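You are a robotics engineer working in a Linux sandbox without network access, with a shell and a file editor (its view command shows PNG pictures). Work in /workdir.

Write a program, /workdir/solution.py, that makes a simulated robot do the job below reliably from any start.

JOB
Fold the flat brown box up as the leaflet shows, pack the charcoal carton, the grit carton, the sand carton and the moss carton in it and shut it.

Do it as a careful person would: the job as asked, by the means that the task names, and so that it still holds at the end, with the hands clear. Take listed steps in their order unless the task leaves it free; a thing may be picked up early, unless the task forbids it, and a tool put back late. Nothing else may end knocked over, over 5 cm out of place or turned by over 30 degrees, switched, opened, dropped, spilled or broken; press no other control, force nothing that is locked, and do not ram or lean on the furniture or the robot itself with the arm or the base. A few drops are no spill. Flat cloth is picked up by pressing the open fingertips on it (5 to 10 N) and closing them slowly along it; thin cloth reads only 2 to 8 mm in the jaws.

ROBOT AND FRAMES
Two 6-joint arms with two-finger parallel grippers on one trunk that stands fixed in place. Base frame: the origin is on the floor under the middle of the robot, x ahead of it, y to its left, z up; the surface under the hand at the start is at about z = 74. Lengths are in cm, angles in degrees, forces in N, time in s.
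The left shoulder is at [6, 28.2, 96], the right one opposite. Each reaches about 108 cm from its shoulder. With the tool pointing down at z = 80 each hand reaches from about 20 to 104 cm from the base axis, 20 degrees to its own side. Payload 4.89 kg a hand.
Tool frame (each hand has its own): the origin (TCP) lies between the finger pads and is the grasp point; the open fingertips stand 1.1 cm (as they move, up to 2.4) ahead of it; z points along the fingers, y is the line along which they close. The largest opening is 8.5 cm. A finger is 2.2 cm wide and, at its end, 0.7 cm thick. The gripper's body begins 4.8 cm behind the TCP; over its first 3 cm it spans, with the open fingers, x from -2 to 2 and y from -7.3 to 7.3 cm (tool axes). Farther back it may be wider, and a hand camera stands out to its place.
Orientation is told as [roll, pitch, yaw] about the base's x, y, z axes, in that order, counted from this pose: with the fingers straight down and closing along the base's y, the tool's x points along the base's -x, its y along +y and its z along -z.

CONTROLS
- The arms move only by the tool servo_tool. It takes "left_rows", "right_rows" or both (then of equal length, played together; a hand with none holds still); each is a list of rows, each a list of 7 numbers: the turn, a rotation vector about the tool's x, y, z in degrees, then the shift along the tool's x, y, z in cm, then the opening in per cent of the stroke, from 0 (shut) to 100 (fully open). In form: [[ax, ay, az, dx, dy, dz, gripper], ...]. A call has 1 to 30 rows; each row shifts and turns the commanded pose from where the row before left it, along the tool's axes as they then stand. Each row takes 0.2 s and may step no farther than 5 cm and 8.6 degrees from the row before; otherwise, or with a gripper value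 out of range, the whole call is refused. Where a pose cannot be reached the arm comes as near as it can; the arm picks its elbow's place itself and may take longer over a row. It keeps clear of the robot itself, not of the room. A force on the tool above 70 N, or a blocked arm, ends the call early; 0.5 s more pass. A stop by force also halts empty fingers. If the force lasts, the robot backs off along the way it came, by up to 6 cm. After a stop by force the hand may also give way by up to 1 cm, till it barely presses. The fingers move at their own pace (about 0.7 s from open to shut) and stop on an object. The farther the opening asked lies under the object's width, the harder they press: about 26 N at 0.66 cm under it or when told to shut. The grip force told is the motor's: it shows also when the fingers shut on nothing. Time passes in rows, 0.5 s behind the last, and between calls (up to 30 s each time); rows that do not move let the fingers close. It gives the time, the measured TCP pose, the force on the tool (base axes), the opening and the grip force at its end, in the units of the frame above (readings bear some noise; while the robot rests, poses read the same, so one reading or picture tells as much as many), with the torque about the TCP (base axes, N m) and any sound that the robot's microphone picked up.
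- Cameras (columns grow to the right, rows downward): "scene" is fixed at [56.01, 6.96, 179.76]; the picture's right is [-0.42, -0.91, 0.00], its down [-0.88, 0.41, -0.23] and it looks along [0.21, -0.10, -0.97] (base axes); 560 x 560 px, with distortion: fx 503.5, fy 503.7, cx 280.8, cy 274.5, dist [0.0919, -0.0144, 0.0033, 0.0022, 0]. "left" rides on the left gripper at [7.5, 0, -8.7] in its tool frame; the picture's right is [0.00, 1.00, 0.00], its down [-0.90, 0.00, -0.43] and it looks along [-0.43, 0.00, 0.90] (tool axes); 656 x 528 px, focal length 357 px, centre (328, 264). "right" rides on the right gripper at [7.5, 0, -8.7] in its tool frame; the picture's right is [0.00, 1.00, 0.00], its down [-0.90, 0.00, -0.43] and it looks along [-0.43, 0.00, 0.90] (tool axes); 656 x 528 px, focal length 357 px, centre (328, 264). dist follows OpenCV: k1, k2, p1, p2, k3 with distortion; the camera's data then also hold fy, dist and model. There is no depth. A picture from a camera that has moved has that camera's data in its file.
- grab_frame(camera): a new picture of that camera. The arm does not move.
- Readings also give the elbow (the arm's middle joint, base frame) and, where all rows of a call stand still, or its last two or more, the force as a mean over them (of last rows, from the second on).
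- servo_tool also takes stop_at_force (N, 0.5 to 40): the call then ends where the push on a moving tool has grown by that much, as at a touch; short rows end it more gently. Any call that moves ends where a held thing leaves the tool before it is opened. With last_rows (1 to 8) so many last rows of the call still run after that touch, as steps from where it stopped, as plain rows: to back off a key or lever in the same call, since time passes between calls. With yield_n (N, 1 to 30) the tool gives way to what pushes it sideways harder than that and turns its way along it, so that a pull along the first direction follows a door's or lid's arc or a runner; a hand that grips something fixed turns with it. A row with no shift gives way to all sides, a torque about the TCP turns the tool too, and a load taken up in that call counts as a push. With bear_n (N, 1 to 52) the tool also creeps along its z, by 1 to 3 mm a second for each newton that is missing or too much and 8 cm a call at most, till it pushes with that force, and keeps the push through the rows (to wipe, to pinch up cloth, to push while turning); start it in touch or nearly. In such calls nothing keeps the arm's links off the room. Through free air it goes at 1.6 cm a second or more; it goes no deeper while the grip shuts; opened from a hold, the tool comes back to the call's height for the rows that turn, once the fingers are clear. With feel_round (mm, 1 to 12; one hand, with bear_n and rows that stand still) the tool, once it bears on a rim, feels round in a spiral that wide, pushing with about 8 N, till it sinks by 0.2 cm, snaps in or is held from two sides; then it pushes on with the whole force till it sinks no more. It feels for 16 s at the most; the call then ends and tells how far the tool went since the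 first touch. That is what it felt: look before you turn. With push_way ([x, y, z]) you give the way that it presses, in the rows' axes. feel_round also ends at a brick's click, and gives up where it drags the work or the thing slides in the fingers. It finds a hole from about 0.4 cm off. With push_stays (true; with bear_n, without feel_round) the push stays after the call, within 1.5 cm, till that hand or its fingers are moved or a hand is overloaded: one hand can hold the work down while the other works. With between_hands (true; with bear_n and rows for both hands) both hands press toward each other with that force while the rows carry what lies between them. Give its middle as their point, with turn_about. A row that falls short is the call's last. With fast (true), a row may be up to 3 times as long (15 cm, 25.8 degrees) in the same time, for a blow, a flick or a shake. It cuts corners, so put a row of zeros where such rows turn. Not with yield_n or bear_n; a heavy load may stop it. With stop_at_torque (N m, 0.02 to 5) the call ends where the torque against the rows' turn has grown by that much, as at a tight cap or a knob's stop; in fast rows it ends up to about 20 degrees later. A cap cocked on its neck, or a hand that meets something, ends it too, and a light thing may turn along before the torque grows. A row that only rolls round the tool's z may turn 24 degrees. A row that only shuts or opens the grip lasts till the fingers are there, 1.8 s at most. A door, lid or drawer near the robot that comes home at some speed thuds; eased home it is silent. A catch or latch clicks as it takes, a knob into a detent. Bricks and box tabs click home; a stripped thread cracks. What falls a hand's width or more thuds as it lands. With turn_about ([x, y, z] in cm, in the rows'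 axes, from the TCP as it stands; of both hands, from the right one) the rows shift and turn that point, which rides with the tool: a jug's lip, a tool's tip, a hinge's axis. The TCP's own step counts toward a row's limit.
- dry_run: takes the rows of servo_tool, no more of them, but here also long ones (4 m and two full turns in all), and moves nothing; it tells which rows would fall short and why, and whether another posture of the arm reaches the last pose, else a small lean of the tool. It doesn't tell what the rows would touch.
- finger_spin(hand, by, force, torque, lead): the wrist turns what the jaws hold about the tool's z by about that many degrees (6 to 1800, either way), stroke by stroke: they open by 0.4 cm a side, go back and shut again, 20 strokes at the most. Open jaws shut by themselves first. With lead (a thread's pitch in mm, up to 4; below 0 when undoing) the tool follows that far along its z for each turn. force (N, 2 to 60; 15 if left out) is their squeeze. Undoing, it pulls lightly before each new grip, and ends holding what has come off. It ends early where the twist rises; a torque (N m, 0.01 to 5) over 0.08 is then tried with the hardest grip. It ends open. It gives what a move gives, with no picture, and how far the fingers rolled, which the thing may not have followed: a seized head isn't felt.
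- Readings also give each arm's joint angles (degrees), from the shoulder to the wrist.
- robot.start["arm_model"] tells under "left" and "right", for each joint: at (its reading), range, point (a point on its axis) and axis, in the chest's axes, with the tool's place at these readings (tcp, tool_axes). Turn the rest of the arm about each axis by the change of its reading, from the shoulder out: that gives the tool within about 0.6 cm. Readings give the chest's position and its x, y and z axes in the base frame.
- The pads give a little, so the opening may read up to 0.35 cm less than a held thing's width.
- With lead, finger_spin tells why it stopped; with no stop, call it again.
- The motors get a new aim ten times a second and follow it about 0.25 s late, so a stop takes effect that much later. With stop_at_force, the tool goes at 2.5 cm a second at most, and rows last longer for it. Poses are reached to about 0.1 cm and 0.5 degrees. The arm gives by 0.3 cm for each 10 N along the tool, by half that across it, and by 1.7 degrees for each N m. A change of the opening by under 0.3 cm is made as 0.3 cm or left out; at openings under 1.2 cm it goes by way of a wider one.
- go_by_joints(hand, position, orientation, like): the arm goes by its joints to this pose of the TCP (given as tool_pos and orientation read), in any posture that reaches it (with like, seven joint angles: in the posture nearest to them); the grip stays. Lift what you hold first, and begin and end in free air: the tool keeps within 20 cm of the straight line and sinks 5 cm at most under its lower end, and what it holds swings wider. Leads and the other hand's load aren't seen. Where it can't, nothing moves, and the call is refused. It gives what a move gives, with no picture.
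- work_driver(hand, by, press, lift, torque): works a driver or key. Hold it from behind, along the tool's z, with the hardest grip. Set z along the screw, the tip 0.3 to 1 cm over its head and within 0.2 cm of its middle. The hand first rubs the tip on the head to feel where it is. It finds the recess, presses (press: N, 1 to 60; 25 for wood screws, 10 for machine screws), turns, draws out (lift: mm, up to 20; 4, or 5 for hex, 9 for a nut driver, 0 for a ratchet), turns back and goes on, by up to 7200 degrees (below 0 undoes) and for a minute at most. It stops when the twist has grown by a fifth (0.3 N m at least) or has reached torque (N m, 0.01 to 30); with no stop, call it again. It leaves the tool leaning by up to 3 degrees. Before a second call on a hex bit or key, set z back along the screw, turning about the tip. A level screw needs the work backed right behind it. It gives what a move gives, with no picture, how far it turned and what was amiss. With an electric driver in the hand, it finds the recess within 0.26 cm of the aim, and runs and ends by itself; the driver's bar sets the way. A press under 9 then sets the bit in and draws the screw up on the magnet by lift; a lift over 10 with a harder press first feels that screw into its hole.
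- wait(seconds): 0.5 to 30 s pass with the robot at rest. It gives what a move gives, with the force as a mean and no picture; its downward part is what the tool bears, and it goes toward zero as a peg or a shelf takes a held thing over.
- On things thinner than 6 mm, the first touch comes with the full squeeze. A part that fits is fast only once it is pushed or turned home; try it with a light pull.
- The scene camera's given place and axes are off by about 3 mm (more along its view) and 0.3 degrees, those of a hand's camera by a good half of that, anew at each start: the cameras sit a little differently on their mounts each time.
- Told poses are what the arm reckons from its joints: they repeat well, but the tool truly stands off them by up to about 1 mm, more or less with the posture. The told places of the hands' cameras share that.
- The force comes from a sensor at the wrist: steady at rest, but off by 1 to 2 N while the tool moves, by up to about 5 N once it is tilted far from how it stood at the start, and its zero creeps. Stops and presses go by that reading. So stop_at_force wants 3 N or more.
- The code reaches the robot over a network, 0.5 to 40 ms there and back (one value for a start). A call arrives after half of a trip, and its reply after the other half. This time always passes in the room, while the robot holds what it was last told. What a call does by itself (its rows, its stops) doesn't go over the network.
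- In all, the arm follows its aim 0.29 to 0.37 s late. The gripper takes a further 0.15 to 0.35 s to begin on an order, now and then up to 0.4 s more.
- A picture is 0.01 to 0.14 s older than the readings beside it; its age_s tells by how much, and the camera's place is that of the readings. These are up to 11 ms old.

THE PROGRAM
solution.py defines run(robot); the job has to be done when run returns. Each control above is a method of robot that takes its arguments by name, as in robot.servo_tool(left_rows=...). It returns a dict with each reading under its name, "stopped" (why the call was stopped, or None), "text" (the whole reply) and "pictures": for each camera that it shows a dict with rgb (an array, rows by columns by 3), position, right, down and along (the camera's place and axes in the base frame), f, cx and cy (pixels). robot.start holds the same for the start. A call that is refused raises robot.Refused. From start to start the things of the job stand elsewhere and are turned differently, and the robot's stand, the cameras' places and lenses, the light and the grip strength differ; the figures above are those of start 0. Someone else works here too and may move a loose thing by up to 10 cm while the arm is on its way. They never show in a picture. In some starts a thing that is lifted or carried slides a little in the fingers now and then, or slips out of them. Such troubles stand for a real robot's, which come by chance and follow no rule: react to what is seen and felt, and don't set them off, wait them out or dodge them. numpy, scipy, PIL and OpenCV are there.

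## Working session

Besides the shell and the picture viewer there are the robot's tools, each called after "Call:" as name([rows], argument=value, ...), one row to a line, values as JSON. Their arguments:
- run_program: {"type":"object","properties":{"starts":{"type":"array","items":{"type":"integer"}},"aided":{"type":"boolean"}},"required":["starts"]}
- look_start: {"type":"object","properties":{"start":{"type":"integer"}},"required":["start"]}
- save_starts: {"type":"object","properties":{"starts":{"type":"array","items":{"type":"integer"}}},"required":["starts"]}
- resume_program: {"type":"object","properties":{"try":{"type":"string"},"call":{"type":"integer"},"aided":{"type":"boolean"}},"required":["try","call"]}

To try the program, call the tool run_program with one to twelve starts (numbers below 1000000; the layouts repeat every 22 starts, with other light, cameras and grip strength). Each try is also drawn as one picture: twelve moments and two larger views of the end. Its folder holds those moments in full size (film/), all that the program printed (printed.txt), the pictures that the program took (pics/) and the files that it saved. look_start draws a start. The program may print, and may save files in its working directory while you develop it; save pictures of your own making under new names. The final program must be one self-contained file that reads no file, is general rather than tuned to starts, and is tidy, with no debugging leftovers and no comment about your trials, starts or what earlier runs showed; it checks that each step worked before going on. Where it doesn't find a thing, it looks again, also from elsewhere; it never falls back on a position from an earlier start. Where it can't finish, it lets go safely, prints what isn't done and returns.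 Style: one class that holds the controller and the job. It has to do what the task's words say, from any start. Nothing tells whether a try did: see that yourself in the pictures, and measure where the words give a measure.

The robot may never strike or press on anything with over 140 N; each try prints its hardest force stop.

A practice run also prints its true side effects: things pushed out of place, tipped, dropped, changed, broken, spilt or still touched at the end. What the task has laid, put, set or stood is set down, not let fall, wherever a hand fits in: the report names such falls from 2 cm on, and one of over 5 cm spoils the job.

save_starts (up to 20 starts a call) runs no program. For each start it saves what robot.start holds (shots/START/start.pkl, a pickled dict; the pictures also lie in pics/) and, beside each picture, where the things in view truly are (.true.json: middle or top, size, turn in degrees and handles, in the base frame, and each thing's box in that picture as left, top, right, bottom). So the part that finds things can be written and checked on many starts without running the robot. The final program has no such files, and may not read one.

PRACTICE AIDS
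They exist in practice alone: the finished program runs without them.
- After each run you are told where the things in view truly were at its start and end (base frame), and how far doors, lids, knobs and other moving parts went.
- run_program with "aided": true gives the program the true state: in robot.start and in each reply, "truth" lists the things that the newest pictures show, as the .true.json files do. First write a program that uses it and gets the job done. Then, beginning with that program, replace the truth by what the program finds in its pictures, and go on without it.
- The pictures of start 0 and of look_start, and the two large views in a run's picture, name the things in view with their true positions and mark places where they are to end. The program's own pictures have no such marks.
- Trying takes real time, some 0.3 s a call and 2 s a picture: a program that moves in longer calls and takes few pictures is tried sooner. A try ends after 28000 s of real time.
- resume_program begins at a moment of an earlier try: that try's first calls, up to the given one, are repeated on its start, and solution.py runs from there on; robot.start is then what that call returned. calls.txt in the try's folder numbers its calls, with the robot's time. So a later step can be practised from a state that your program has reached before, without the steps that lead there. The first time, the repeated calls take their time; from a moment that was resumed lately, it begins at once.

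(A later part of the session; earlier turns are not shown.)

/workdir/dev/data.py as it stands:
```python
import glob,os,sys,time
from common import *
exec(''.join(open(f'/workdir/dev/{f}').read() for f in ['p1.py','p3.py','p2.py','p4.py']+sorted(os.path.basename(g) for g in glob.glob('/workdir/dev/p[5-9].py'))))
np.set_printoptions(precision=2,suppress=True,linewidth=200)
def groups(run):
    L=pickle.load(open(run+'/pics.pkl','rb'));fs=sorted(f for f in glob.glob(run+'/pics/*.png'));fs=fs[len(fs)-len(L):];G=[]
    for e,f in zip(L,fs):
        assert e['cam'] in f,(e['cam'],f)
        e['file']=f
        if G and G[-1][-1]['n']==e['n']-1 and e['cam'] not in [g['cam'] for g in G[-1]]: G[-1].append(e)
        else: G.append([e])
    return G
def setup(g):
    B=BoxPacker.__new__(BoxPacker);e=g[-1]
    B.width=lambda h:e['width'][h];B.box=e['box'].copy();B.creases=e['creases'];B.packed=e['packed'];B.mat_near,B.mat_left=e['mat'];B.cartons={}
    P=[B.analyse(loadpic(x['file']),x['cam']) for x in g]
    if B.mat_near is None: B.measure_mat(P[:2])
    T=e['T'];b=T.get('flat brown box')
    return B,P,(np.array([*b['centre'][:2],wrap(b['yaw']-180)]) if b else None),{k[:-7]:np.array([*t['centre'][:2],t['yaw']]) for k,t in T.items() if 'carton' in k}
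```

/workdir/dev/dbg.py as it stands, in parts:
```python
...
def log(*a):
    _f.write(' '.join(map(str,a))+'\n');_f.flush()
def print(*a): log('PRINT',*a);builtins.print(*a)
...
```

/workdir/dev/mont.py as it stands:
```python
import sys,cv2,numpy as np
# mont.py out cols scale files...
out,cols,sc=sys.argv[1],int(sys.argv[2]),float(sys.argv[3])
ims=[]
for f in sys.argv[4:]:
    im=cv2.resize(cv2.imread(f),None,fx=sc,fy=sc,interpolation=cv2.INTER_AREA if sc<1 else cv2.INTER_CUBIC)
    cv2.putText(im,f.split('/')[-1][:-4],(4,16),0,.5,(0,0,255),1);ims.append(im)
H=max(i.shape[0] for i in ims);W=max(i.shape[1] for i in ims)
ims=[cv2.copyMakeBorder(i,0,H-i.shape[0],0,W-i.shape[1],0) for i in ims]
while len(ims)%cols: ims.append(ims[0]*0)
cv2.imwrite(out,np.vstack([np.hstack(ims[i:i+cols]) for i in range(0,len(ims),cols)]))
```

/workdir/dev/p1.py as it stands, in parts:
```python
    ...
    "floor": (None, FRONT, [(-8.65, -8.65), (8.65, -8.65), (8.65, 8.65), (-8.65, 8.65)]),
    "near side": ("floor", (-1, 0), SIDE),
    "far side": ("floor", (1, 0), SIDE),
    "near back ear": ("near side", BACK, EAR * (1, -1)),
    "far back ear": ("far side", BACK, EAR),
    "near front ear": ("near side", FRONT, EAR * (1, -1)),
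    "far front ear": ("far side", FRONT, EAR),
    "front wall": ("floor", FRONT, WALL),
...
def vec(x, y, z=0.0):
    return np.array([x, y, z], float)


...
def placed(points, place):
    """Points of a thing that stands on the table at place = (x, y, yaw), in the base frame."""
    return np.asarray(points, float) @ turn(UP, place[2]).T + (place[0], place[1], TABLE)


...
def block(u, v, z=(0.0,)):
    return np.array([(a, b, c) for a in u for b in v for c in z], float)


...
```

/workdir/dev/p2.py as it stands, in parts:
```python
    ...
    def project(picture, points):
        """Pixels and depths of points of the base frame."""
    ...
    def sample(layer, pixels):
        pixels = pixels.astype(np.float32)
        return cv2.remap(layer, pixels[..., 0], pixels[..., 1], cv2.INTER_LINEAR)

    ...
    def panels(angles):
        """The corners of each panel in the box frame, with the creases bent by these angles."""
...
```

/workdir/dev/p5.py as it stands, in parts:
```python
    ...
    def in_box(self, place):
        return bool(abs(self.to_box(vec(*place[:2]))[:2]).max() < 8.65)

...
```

```bash
cd /workdir/dev && cat > last.sh <<'E'
#!/bin/bash
# last.sh RUN  : compact log
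cd /workdir; d=$(ls -d runs/*$1 | sort -V | tail -1); echo $d; sed -E -e 's/ [^ ]*>([^ >]*>[^ >]*) / \1 /; s/work:[0-9]+>//; s/ +/ /g; s/\[ /[/g; s/ \]/]/g; s/ w0.0//g; s/stopped in row ([0-9]+) \(([a-z])[a-z]+ hand\): /STOP\1\2 /; s/the force on the tool changed by as much.*/touch/; s/ LFE=90//;s/ RFE=90//;s/ LS=90//;s/ RS=90//;s/ FW=90//;s/ tilt 0//' $d/log.txt | cut -c1-200
E
./last.sh start17 | sed -n '/^113/,/^235/p' | grep -v -E "survey|let_go"
```

```text
113 t=215 lock_tabs:861 l [-0.03 7.93 5.59] F[-3.5 0.6 14.5] heard: click, click
114 t=215 lock_tabs:862 l [-0.11 7.96 6.51] F[0.2 0.6 -0.7] 
 == () true [69.9, -0.7, 74.1] 0 IW=97 LBE=90 RBE=89 WT=82
117 t=218 raise_back_wall:874 l [0.04 9.35 2.77] F[-0. 16.8 3.9] 
118 t=224 raise_back_wall:875 l [0.07 -12.64 17.79] F[-1.7 1.8 13.4] 
119 t=226 raise_back_wall:875 l [0.07 -12.64 17.79] F[-1.6 1.9 13.1] 
120 t=228 raise_back_wall:876 l [0.07 1.72 14.34] F[-1.1 5.2 8.7] 
121 t=230 raise_back_wall:877 l [-0.03 7.66 20.02] F[0.8 -0.5 -0.1] 
 == () true [70.0, -2.5, 79.3] 0 tilt 36 BW=36 IW=97 LBE=88 L=1 RBE=88 WT=82
124 t=231 pin:727>release:231 r [0.05 -12.93 2.95] F[1.3 -0.3 -1.5] 
125 t=233 fold_wings_and_flap:881>pin:729 r [0.02 -32.98 20.06] F[-0. -0.4 -0.2] 
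126 t=236 fold_wings_and_flap:881>pin:731 l [0.16 -21.54 2.43] F[0.3 -0. 0.4] 
127 t=238 pin:732>press:218 l [0.05 -21.54 1.06] F[-0.4 0.1 0.9] 
128 t=240 pin:732>press:219 l [0.06 -21.56 0.52] F[-8.2 3.9 34.3] 
 BOX True [70.01 -1. 0.26] true [70.0, -1.8, 77.7] 0 tilt 24 BW=24 IW=97 LBE=88 RBE=88 WT=82
131 t=243 fold_over:780>crack:744 r [-14.31 -22.53 -0.06] F[-0. -0.3 0.1] 
132 t=245 fold_over:780>crack:747 r [-13.19 -22.53 -0.11] F[-12.6 -2.4 1.9] 
133 t=246 fold_over:780>crack:747 r [-13.11 -22.52 -0.11] F[-14.5 -2.3 2.3] 
134 t=248 fold_over:780>crack:754 r [-11.85 -22.54 2.79] F[-17.5 -2.8 8.2] 
135 t=250 fold_over:780>crack:756 r [-14.85 -22.53 0.49] F[-0.4 -0.4 0.5] 
136 t=257 fold_wings_and_flap:883>fold_over:782 r [-5.47 -25.53 0.79] F[2.1 -1. 4.6] 
137 t=258 fold_wings_and_flap:883>fold_over:783 r [-12.86 -25.58 3.85] F[0.8 -1.2 -0.5] 
 == ('near wing',) true [70.2, -1.7, 77.6] 0 tilt 24 BW=24 IW=97 LBE=88 RBE=88 RLW=91 WT=82
140 t=261 fold_wings_and_flap:884 r [13.01 -31.96 7.96] F[-0.4 -0.5 0.7] 
141 t=263 fold_over:780>crack:744 r [14.29 -22.46 0.] F[0.6 -0.2 2.2] 
142 t=265 fold_over:780>crack:747 r [13.28 -22.51 -0.01] F[19.2 1.5 1.5] 
143 t=267 fold_over:780>crack:754 r [11.84 -22.53 3.22] F[13.8 -0.8 8.7] 
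144 t=269 fold_over:780>crack:756 r [14.92 -22.45 0.5] F[0.1 -0.1 0.7] 
145 t=275 fold_wings_and_flap:883>fold_over:782 r [5.63 -25.49 0.84] F[0.5 0.9 3.7] 
146 t=277 fold_wings_and_flap:883>fold_over:783 r [12.96 -25.51 3.85] F[-1.1 0. -0.3] 
 == ('far wing',) true [70.2, -1.8, 77.6] 0 tilt 24 BW=24 IW=97 LBE=88 LLW=91 RBE=88 RLW=91 WT=82
149 t=278 fold_wings_and_flap:884 r [13.11 -32.01 8.01] F[-0.6 -0.3 -0.7] 
150 t=281 fold_over:780>crack:744 r [0.08 -36.77 -0.02] F[-2. -1.3 2.6] 
151 t=283 fold_over:780>crack:747 r [0.1 -35.86 0.03] F[-1.4 -21.6 3.2] 
152 t=285 fold_over:780>crack:754 r [0.15 -34.06 2.79] F[-0.2 -7.3 4.4] 
153 t=287 fold_over:780>crack:756 r [0.11 -37.38 0.49] F[0.2 -0.8 0.5] 
154 t=293 fold_wings_and_flap:885>fold_over:782 r [0.1 -28.34 1.77] F[1.4 -2.1 2.5] 
155 t=295 fold_wings_and_flap:885>fold_over:783 r [0.07 -35.39 3.88] F[-0.6 -0.4 0.1] 
 == ('flap',) true [70.2, -1.7, 77.6] 0 tilt 24 BW=24 IW=97 LBE=88 LLW=91 LF=82 RBE=88 RLW=91 WT=82
158 t=296 fold_wings_and_flap:886 r [0.07 -33.02 16.] F[-0.5 0. -0.3] 
159 t=298 fold_wings_and_flap:887>release:231 l [-0.06 -21.35 2.32] F[0.4 -0.5 -0.1] 
160 t=300 fold_wings_and_flap:888 l [-0.06 -18.97 7.97] F[-0. -0.4 0.4] 
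161 t=302 fold_wings_and_flap:889 l [-0.08 -9.98 19.95] F[0.1 -0.4 -0.2] 
 == () true [70.1, -0.9, 74.1] 0 BW=24 IW=97 LBE=88 LLW=91 L=-2 LF=82 RBE=88 RLW=91 WT=82
 BOX True [70.11 -0.87 0.16] true [70.1, -0.9, 74.1] 0 BW=24 IW=97 LBE=88 LLW=91 L=-2 LF=82 RBE=88 RLW=91 WT=82
 CARTONS True charcoal [72.48 17.2 76.44] e[0.38 0.] grit [83.9 19.53 -43.75] e[0.4 -0.07] sand [81.69 35.94 55.4] e[0.49 0.44] moss [99.63 21.56 27.41] e[0.13 -0.14]
168 t=309 shift_carton:635>pick:595 l [2.23 18.09 10.99] F[-0.1 0.5 0.2] w6.24 
170 t=310 shift_carton:635>pick:602 l [1.9 18.02 3.55] F[0. 0.7 0.7] w6.24 
171 t=312 shift_carton:635>pick:603 l [1.91 18.01 1.09] F[-0.2 0.3 0.2] w6.24 
172 t=314 shift_carton:635>pick:605 l [1.9 18.02 0.66] F[0. 0.4 0.3] w4.4 
173 t=316 shift_carton:636>carry:622 l [3.14 -3.82 8.03] F[0.4 0.3 -0.6] w4.4 
174 t=320 shift_carton:636>carry:623 l [3.21 -3.79 0.94] F[0.2 0.1 0.7] w4.4 STOP15l touch
 BOX True [70.12 -0.88 0.14] true [70.1, -0.9, 74.1] 0 BW=24 IW=97 LBE=88 LLW=91 L=-2 LF=82 RBE=88 RLW=91 WT=82
 CARTONS True charcoal [73.31 -4.52 -89.77] e[0.01 -0.02] grit [83.79 19.5 -43.94] e[0.29 -0.1] sand [81.71 35.92 55.33] e[0.51 0.42] moss [99.66 21.55 27.29] e[0.16 -0.15]
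181 t=331 shift_carton:635>pick:595 l [13.57 20.41 10.94] F[0.1 0.3 0.6] w6.2 
183 t=332 shift_carton:635>pick:602 l [13.37 20.55 3.47] F[0.3 0.3 0.4] w6.2 
184 t=334 shift_carton:635>pick:603 l [13.39 20.57 0.95] F[0.1 -0.3 0.1] w6.2 
185 t=335 shift_carton:635>pick:605 l [13.39 20.57 0.6] F[0.3 -0.3 0.6] w4.4 
186 t=339 shift_carton:636>carry:622 l [-3.34 -3.75 7.94] F[0.2 0.4 -0.6] w4.4 
187 t=342 shift_carton:636>carry:623 l [-3.32 -3.79 0.87] F[0.5 0.2 1.2] w4.4 STOP15l touch
 BOX True [70.01 -0.85 0.24] true [70.0, -0.9, 74.1] 0 BW=25 IW=97 LBE=88 LLW=91 L=-2 LF=82 RBE=88 RLW=90 WT=82
 CARTONS True grit [66.7 -4.72 -89.75] e[-0. 0.08] sand [81.72 35.96 55.04] e[0.52 0.46] moss [99.64 21.57 27.38] e[0.14 -0.13]
194 t=352 shift_carton:635>pick:595 l [11.96 36.75 10.96] F[-0.1 0.4 0.6] w6.24 
196 t=354 shift_carton:635>pick:602 l [11.6 36.34 3.54] F[0.3 0.3 0.8] w6.24 
197 t=355 shift_carton:635>pick:603 l [11.58 36.35 0.99] F[0.4 0.1 0.4] w6.24 
198 t=357 shift_carton:635>pick:605 l [11.58 36.35 0.63] F[0.4 0.3 0.5] w4.4 
199 t=360 shift_carton:636>carry:622 l [3.31 3.28 7.95] F[0.2 0.1 -0.8] w4.4 
200 t=364 shift_carton:636>carry:623 l [3.3 3.25 0.94] F[0.2 -0. 0.6] w4.4 STOP15l touch
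 BOX True [70.02 -0.85 0.24] true [70.0, -0.9, 74.1] 0 BW=25 IW=97 LBE=88 LLW=91 L=-2 LF=82 RBE=88 RLW=90 WT=82
 CARTONS True sand [73.33 -0.25 -92.2] e[0.03 -2.55] moss [99.65 21.57 27.21] e[0.15 -0.13]
207 t=375 shift_carton:635>pick:595 l [3.29 0.59 11.41] F[0.3 0.4 0.3] w6.24 
209 t=376 shift_carton:635>pick:602 l [3.28 0.59 6.9] F[0.1 0.1 0.5] w6.24 
210 t=379 shift_carton:635>pick:603 l [3.28 0.59 1.37] F[0.4 0.4 0.1] w6.24 
211 t=381 shift_carton:635>pick:605 l [3.29 0.58 1.03] F[0.6 0.1 0.7] w4.44 
212 t=383 shift_carton:636>carry:622 l [3.27 3.36 7.99] F[0.4 -0.2 -1.] w4.44 
213 t=385 shift_carton:636>carry:623 l [3.29 3.3 6.29] F[0.7 0.3 -0.5] w4.4 STOP6l touch
 BOX True [70.01 -0.85 0.23] true [70.0, -0.9, 74.1] 0 BW=25 IW=97 LBE=88 LLW=91 L=-2 LF=82 RBE=88 RLW=90 WT=82
 CARTONS False moss [99.62 21.57 27.41] e[0.12 -0.13]
 BOX True [69.98 -0.85 0.18] true [70.0, -0.9, 74.1] 0 BW=25 IW=97 LBE=88 LLW=91 L=-2 LF=82 RBE=88 RLW=90 WT=82
 CARTONS True sand [73.97 5.58 83.43] e[0.77 0.98] moss [99.61 21.58 28.2] e[0.11 -0.12]
224 t=397 shift_carton:635>pick:595 l [4.05 6.45 11.7] F[0.1 0.3 0.4] w8.04 
 BOX True [69.98 -0.86 0.18] true [70.0, -0.9, 74.1] 0 BW=25 IW=97 LBE=88 LLW=91 L=-2 LF=82 RBE=88 RLW=90 WT=82
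 CARTONS True sand [73.96 5.55 83.82] e[0.76 0.95] moss [99.59 21.57 28.36] e[0.09 -0.13]
232 t=407 shift_carton:635>pick:595 l [4.01 6.41 11.68] F[0.1 0.4 0.6] w8.04 
```

View /workdir/runs/032_start17/film.png

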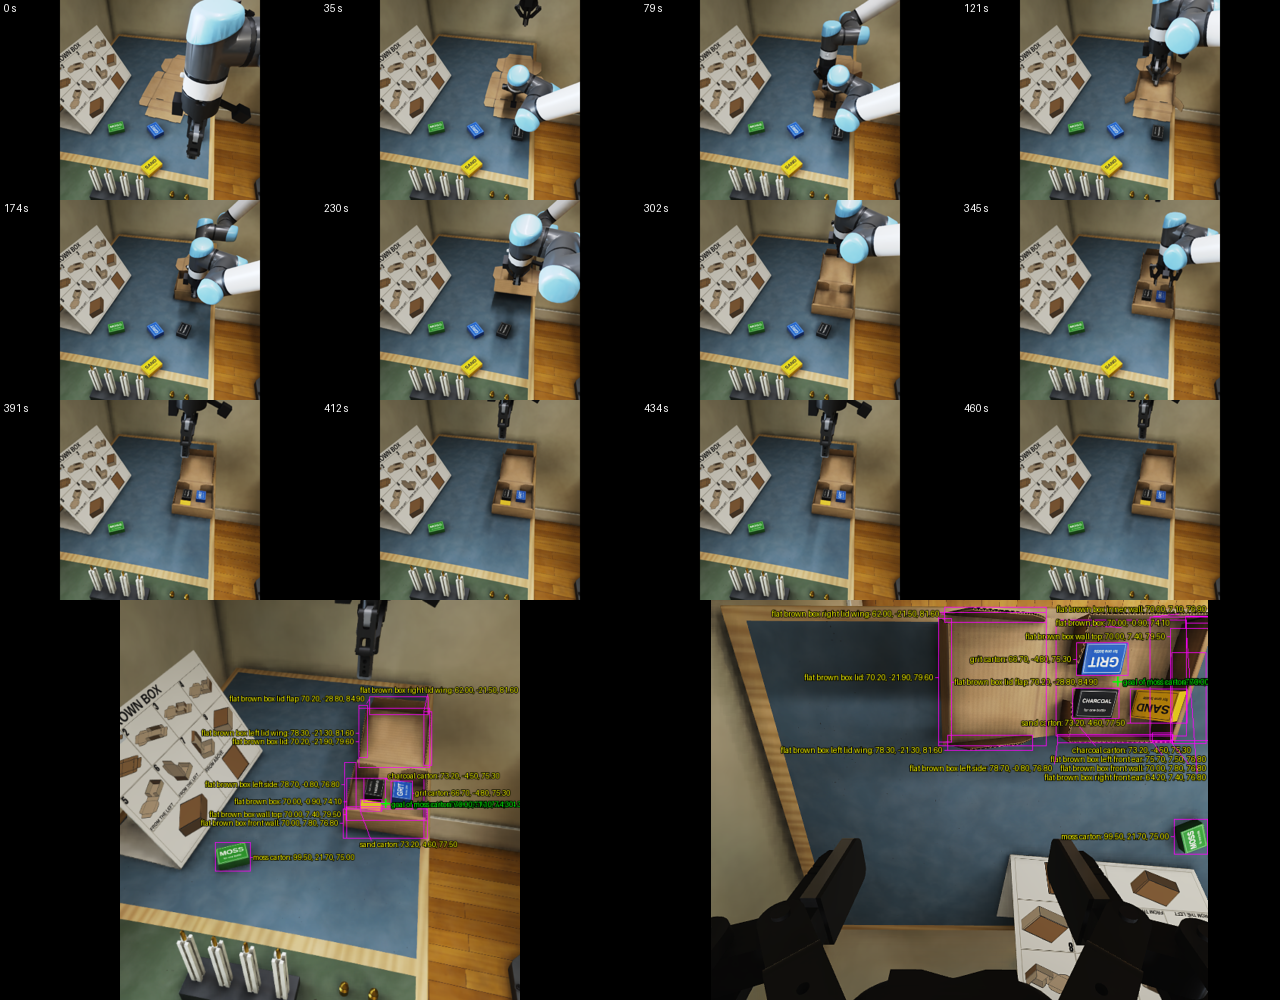

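```bash
cd /workdir/dev && cat > t.py <<'E'
from data import *
G=groups('/workdir/runs/032_start17')
last=None
for g in G:
    c=g[-1]['T']['charcoal carton']['centre']
    if c!=last: print(g[0]['n'],g[0]['where'][-40:],c,[e['cam'] for e in g])
    last=c
out=[]
for g in G:
    if g[0]['n'] in (204,208):
        B,P,b,C=setup(g)
        for p in P[:2]:
            c=B.project(p,vec(73,1,75))[0].astype(int);r=70 if g[0]['n']==204 else 200
            y0,x0=max(0,c[1]-r),max(0,c[0]-r)
            a=p['rgb'][y0:y0+2*r,x0:x0+2*r,::-1];m=np.dstack([(p['carton'][y0:y0+2*r,x0:x0+2*r]+1)*127]*3).astype(np.uint8)
            out.append(np.vstack([cv2.resize(a,(330,330)),cv2.resize(m,(330,330))]))
cv2.imwrite('a.png',np.hstack(out))
E
python3 t.py
```

```text
2 _bearings:536>find_things:527>survey:493 [66.6, 17.3, 75.0] ['left', 'right', 'scene']
88 work:948>_peek:1000 [72.1, 17.2, 75.0] ['scene', 'right']
178 :948>pack:691>find_things:527>survey:493 [73.3, -4.5, 75.3] ['left', 'right', 'scene']
191 :948>pack:691>find_things:527>survey:493 [73.2, -4.5, 75.3] ['left', 'right', 'scene']
```

View /workdir/dev/a.png

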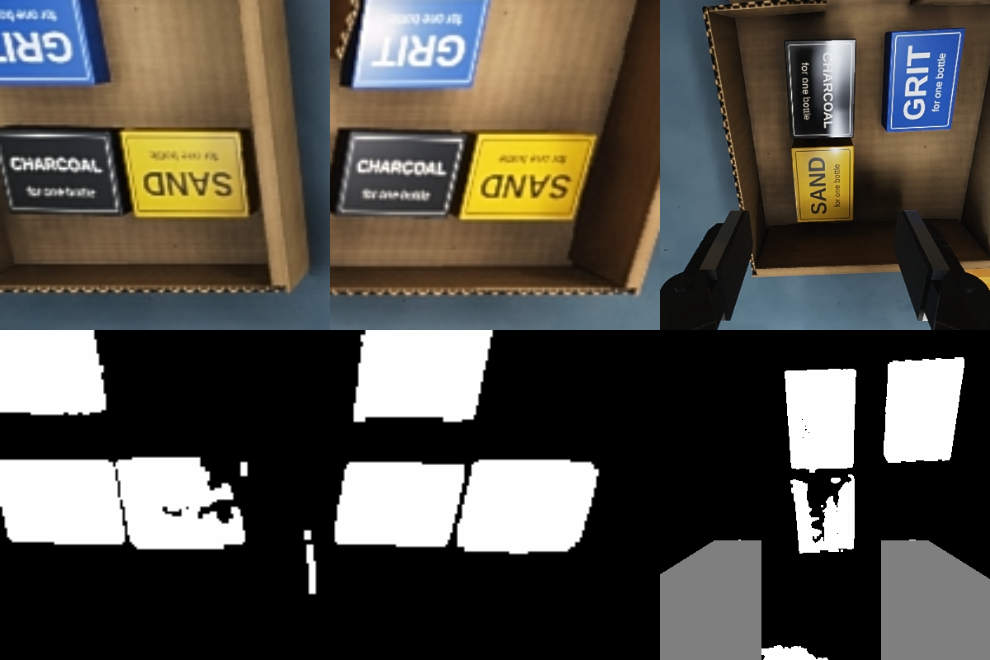

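```bash
cd /workdir/dev && cat > t.py <<'E'
from data import *
G=groups('/workdir/runs/032_start17')
fs=[]
for g in G:
    for e in g:
        if e['cam']!='scene' and 20<e['n']<168: print(e['n'],e['cam'],end='; ')
        if e['n'] in (58,64,75,106,129,157): fs.append(e['file'])
os.system('python3 mont.py a.png 3 0.75 '+' '.join(fs))
E
python3 t.py
```

```text
26 right; 37 left; 48 left; 53 left; 58 left; 64 left; 70 right; 75 right; 89 right; 101 right; 106 right; 116 right; 123 right; 129 right; 139 left; 148 left; 157 left; 163 right; 165 left; 166 right; 
```

View /workdir/dev/a.png

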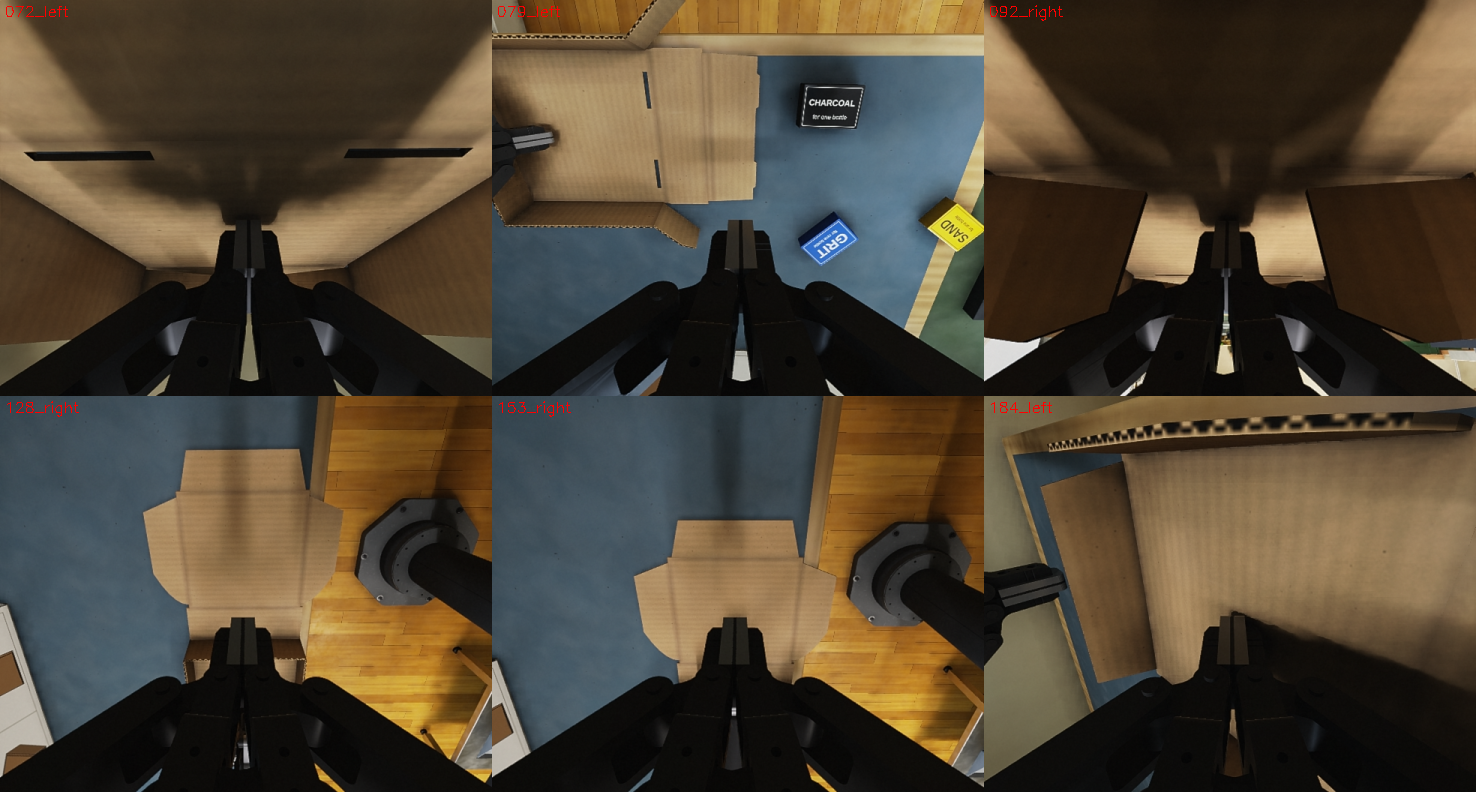

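```bash
cd /workdir/dev && cat > t.py <<'E'
from data import *
G=groups('/workdir/runs/032_start17')
def edge(B,name,ang):
    up=B.panels({**B.creases,name:90})[name];n=len(up)//2
    top=np.argsort(up[:n,2])[-2:]
    s=B.panels({**B.creases,name:ang})[name];return placed((s[top]+s[top+n])/2,B.box)
for g in G:
    if g[0]['n'] in (64,165):
        B,P,b,C=setup(g)
        for p in P:
          if p['camera']=='scene': continue
          for name in ('near side','far side','near front ear','far front ear','near back ear','far back ear','near wing','far wing'):
            R=[]
            for ang in range(-70,150,2):
                a,b=edge(B,name,ang);L=np.linalg.norm(b-a);s=np.arange(0.2,L-0.2,0.08)
                px,d=B.project(p,a+s[:,None]*(b-a)/L);I=B.sample(p['smooth'][...,0],px[None])[0]
                Ps=np.arange(.5,1.2,.02);A=abs(np.exp(2j*np.pi*s[None]/Ps[:,None])@(I-I.mean()))/(I.sum()+20*len(I))
                R.append((A.max(),ang,Ps[A.argmax()]))
            R.sort(reverse=True);o=[r for r in R if abs(r[1]-R[0][1])>20][0]
            print(g[0]['n'],p['camera'],name,np.array(R[0]),np.array(o))
E
python3 t.py
```

```text
64 left near side [ 0.16 84.    0.76] [ 0.03 54.    1.1 ]
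64 left far side [ 0.15 84.    0.76] [  0.12 -20.     0.98]
64 left near front ear [ 0.11 58.    1.18] [  0.1  -70.     1.18]
64 left far front ear [ 0.08 44.    1.1 ] [  0.06 -56.     1.14]
64 left near back ear [  0.  148.    0.5] [  0.  126.    0.5]
64 left far back ear [ 0.14 88.    0.72] [ 0.13 22.    1.18]
64 left near wing [  0.  148.    0.5] [  0.  126.    0.5]
64 left far wing [  0.  148.    0.5] [  0.  126.    0.5]
165 left near side [ 0.11 90.    0.76] [ 0.03 48.    1.16]
165 left far side [ 0.08 88.    0.76] [  0.08 -56.     0.92]
165 left near front ear [ 0.07 32.    1.1 ] [ 0.07 54.    1.08]
165 left far front ear [  0.07 140.     1.06] [ 0.07 34.    1.16]
165 left near back ear [  0.08 -70.     1.18] [  0.06 148.     1.18]
165 left far back ear [ 0.07 24.    1.18] [ 0.06 70.    1.18]
165 left near wing [  0.  148.    0.5] [  0.  126.    0.5]
165 left far wing [  0.  148.    0.5] [  0.  126.    0.5]
165 right near side [ 0.08 92.    0.76] [ 0.02 50.    1.16]
165 right far side [  0.06 -56.     0.94] [ 0.06 88.    0.76]
165 right near front ear [  0.19 -42.     0.9 ] [  0.18 -64.     1.18]
165 right far front ear [  0.12 144.     1.18] [  0.09 122.     1.18]
165 right near back ear [ 0.1  38.    1.06] [ 0.08 82.    0.84]
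165 right far back ear [ 0.08 18.    1.14] [ 0.08 80.    0.86]
165 right near wing [  0.09 -26.     1.18] [ 0.08 46.    1.18]
165 right far wing [ 0.05 90.    1.1 ] [  0.04 136.     1.12]
```

```bash
cd /workdir/dev && cat > t.py <<'E'
from data import *
G=groups('/workdir/runs/032_start17')
def edge(B,name,ang):
    up=B.panels({**B.creases,name:90})[name];n=len(up)//2
    top=np.argsort(up[:n,2])[-2:]
    s=B.panels({**B.creases,name:ang})[name];return placed((s[top]+s[top+n])/2,B.box)
out=[]
for g in G:
    if g[0]['n'] in (64,165):
        B,P,b,C=setup(g)
        for p in P:
          if p['camera']=='scene': continue
          im=cv2.resize(p['rgb'][...,::-1],None,fx=2,fy=2,interpolation=cv2.INTER_CUBIC)
          for name in ('near side','far side','near front ear','far front ear','near back ear','far back ear','near wing','far wing'):
            R=[]
            for q in B.project(p,edge(B,name,B.creases.get(name,0)))[0]: cv2.circle(im,tuple(np.clip(q*2+.5,-9,2000).astype(int).tolist()),2,(0,0,255),-1)
            for ang in range(-70,150,2):
                a,b=edge(B,name,ang);L=np.linalg.norm(b-a);s=np.arange(0,L,0.08);w=np.hanning(len(s))
                px,d=B.project(p,a+s[:,None]*(b-a)/L);I=B.sample(p['smooth'][...,0],px[None])[0];m=I@w/w.sum()
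                A=abs(np.exp(2j*np.pi*s/.76)@((I-m)*w))/w.sum()
                R.append((A/(m+20),ang,A/np.sqrt((I-m)**2@w/w.sum()+4)))
            R.sort(reverse=True,key=lambda r:r[0]*r[2]);o=[r for r in R if abs(r[1]-R[0][1])>20][0]
            if R[0][0]>.005: print(g[0]['n'],p['camera'],name,np.array(R[0]),np.array(o))
          c=(B.project(p,placed(vec(0,-4 if p['camera']=='right' else 0,5),B.box))[0]*2).astype(int);y0,x0=max(0,c[1]-300),max(0,c[0]-300)
          out.append(cv2.resize(im[y0:y0+600,x0:x0+600],(520,520)))
cv2.imwrite('a.png',np.hstack(out))
E
python3 t.py
```

```text
64 left near side [ 0.19 84.    0.35] [  0.01 -62.     0.09]
64 left far side [ 0.16 84.    0.63] [  0.   -48.     0.06]
64 left near front ear [  0.12 -48.     0.49] [ 0.05 56.    0.23]
64 left far front ear [  0.06 -52.     0.32] [ 0.03 98.    0.17]
64 left far back ear [ 0.12 90.    0.32] [  0.1  -24.     0.13]
165 left near side [ 0.13 90.    0.66] [ 0.   64.    0.06]
165 left far side [ 0.09 88.    0.63] [  0.01 -58.     0.06]
165 left near front ear [ 0.03 22.    0.16] [  0.01 -36.     0.31]
165 left far front ear [  0.02 130.     0.08] [ 0.02 42.    0.07]
165 left near back ear [ 0.06 94.    0.4 ] [  0.02 -60.     0.14]
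165 left far back ear [ 0.04 94.    0.27] [ 0.03 14.    0.15]
165 right near side [ 0.09 92.    0.65] [ 0.01 70.    0.17]
165 right far side [ 0.06 88.    0.56] [  0.01 -56.     0.04]
165 right near front ear [  0.17 -40.     0.15] [  0.16 -14.     0.13]
165 right far front ear [  0.02 146.     0.09] [  0.01 -42.     0.09]
165 right near back ear [ 0.1  82.    0.51] [  0.02 -34.     0.3 ]
165 right far back ear [ 0.08 80.    0.49] [ 0.02 32.    0.08]
165 right near wing [ 0.02 62.    0.32] [0.04 2.   0.09]
165 right far wing [  0.01 110.     0.08] [  0.   136.     0.05]
```

View /workdir/dev/a.png

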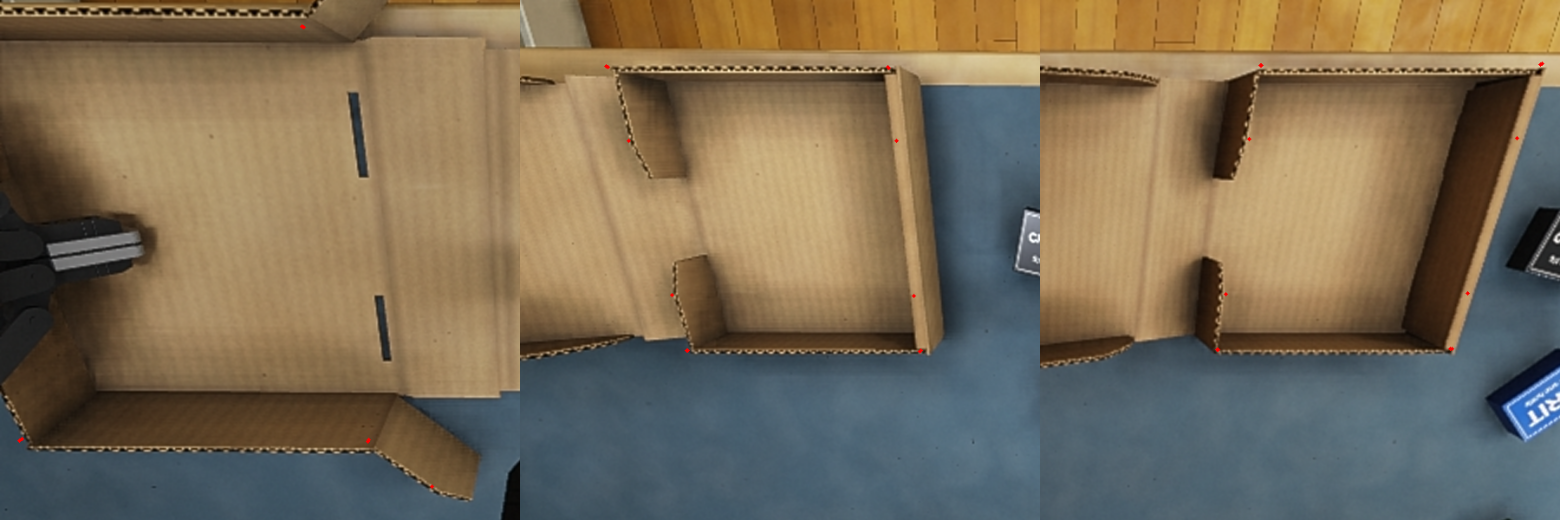

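```bash
cd /workdir/dev && cat > t.py <<'E'
from data import *
import collections
S=collections.defaultdict(list)
for run in sorted(glob.glob('/workdir/runs/03[02]_*')):
  for g in groups(run):
    if '032_start17' in run and not(160<g[0]['n']<210): continue
    if '032_start17' not in run and g[0]['n']>12: continue
    B,P,b,C=setup(g)
    for p in P:
        if p['camera']=='scene': continue
        def grab(pts,key):
            px,d=B.project(p,pts);ok=(B.sample(p['clear'],px[None])[0]>.9)&(d>2)
            if ok.mean()>.9: S[key].append(np.c_[B.sample(p['colour'],px[None])[0],B.sample(p['smooth'],px[None])[0].max(-1)][ok])
        for k,c in C.items():
            grab(placed(block(np.linspace(-2.6,2.6,15),np.linspace(-1.7,1.7,11),(2.1+.3*B.in_box(c),)),c),(k,B.in_box(c)))
        if B.creases and not B.packed and g[0]['n']<170:
            grab(placed(block(np.linspace(-8,8,25),np.linspace(-8,7.5,25),(.3,)),b),('card',True))
        elif not B.creases: grab(placed(block(np.linspace(-8,8,15),np.linspace(-8,7,15),(.3,)),b),('card',False))
for k in sorted(S):
    a=np.vstack(S[k]);print(k,len(S[k]),*[np.percentile(a[:,i],(1,10,50,90,99)) for i in range(3)])
E
python3 t.py
```

```text
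('card', False) 39 [-0.75 -0.66 -0.53 -0.38 -0.27] [0.04 0.06 0.1  0.12 0.13] [140.61 165.8  196.84 221.98 257.44]
('card', True) 2 [-1.11 -0.62 -0.55 -0.47 -0.46] [0.04 0.06 0.07 0.09 0.09] [ 51.05 109.65 171.75 202.43 206.13]
('charcoal', False) 45 [-0.1  -0.05  0.02  0.11  0.16] [-0.05 -0.02  0.01  0.02  0.04] [ 34.74  45.66  97.51 192.49 237.22]
('charcoal', True) 7 [-0.21 -0.03  0.03  0.1   0.15] [-0.03 -0.02 -0.    0.01  0.02] [ 17.89  43.96  68.2  168.65 227.42]
('grit', False) 45 [-0.05  0.08  0.63  1.27  1.68] [-0.06 -0.03  0.02  0.11  0.2 ] [172.62 189.3  218.03 242.59 255.52]
('grit', True) 5 [0.01 0.09 0.65 1.39 1.49] [-0.06 -0.04 -0.01  0.01  0.03] [175.24 184.66 213.29 244.31 253.45]
('moss', False) 41 [-0.15 -0.11 -0.01  0.06  0.16] [0.02 0.13 0.45 0.79 0.94] [135.27 165.17 192.87 229.86 250.14]
('sand', False) 40 [-2.41 -2.02 -1.48 -0.92 -0.51] [0.21 0.41 0.66 0.92 1.1 ] [139.22 185.66 227.07 253.63 258.81]
('sand', True) 3 [-2.06 -1.89 -1.4  -0.86 -0.46] [0.13 0.29 0.51 0.78 0.84] [ 76.14 137.25 203.09 241.88 249.5 ]
```

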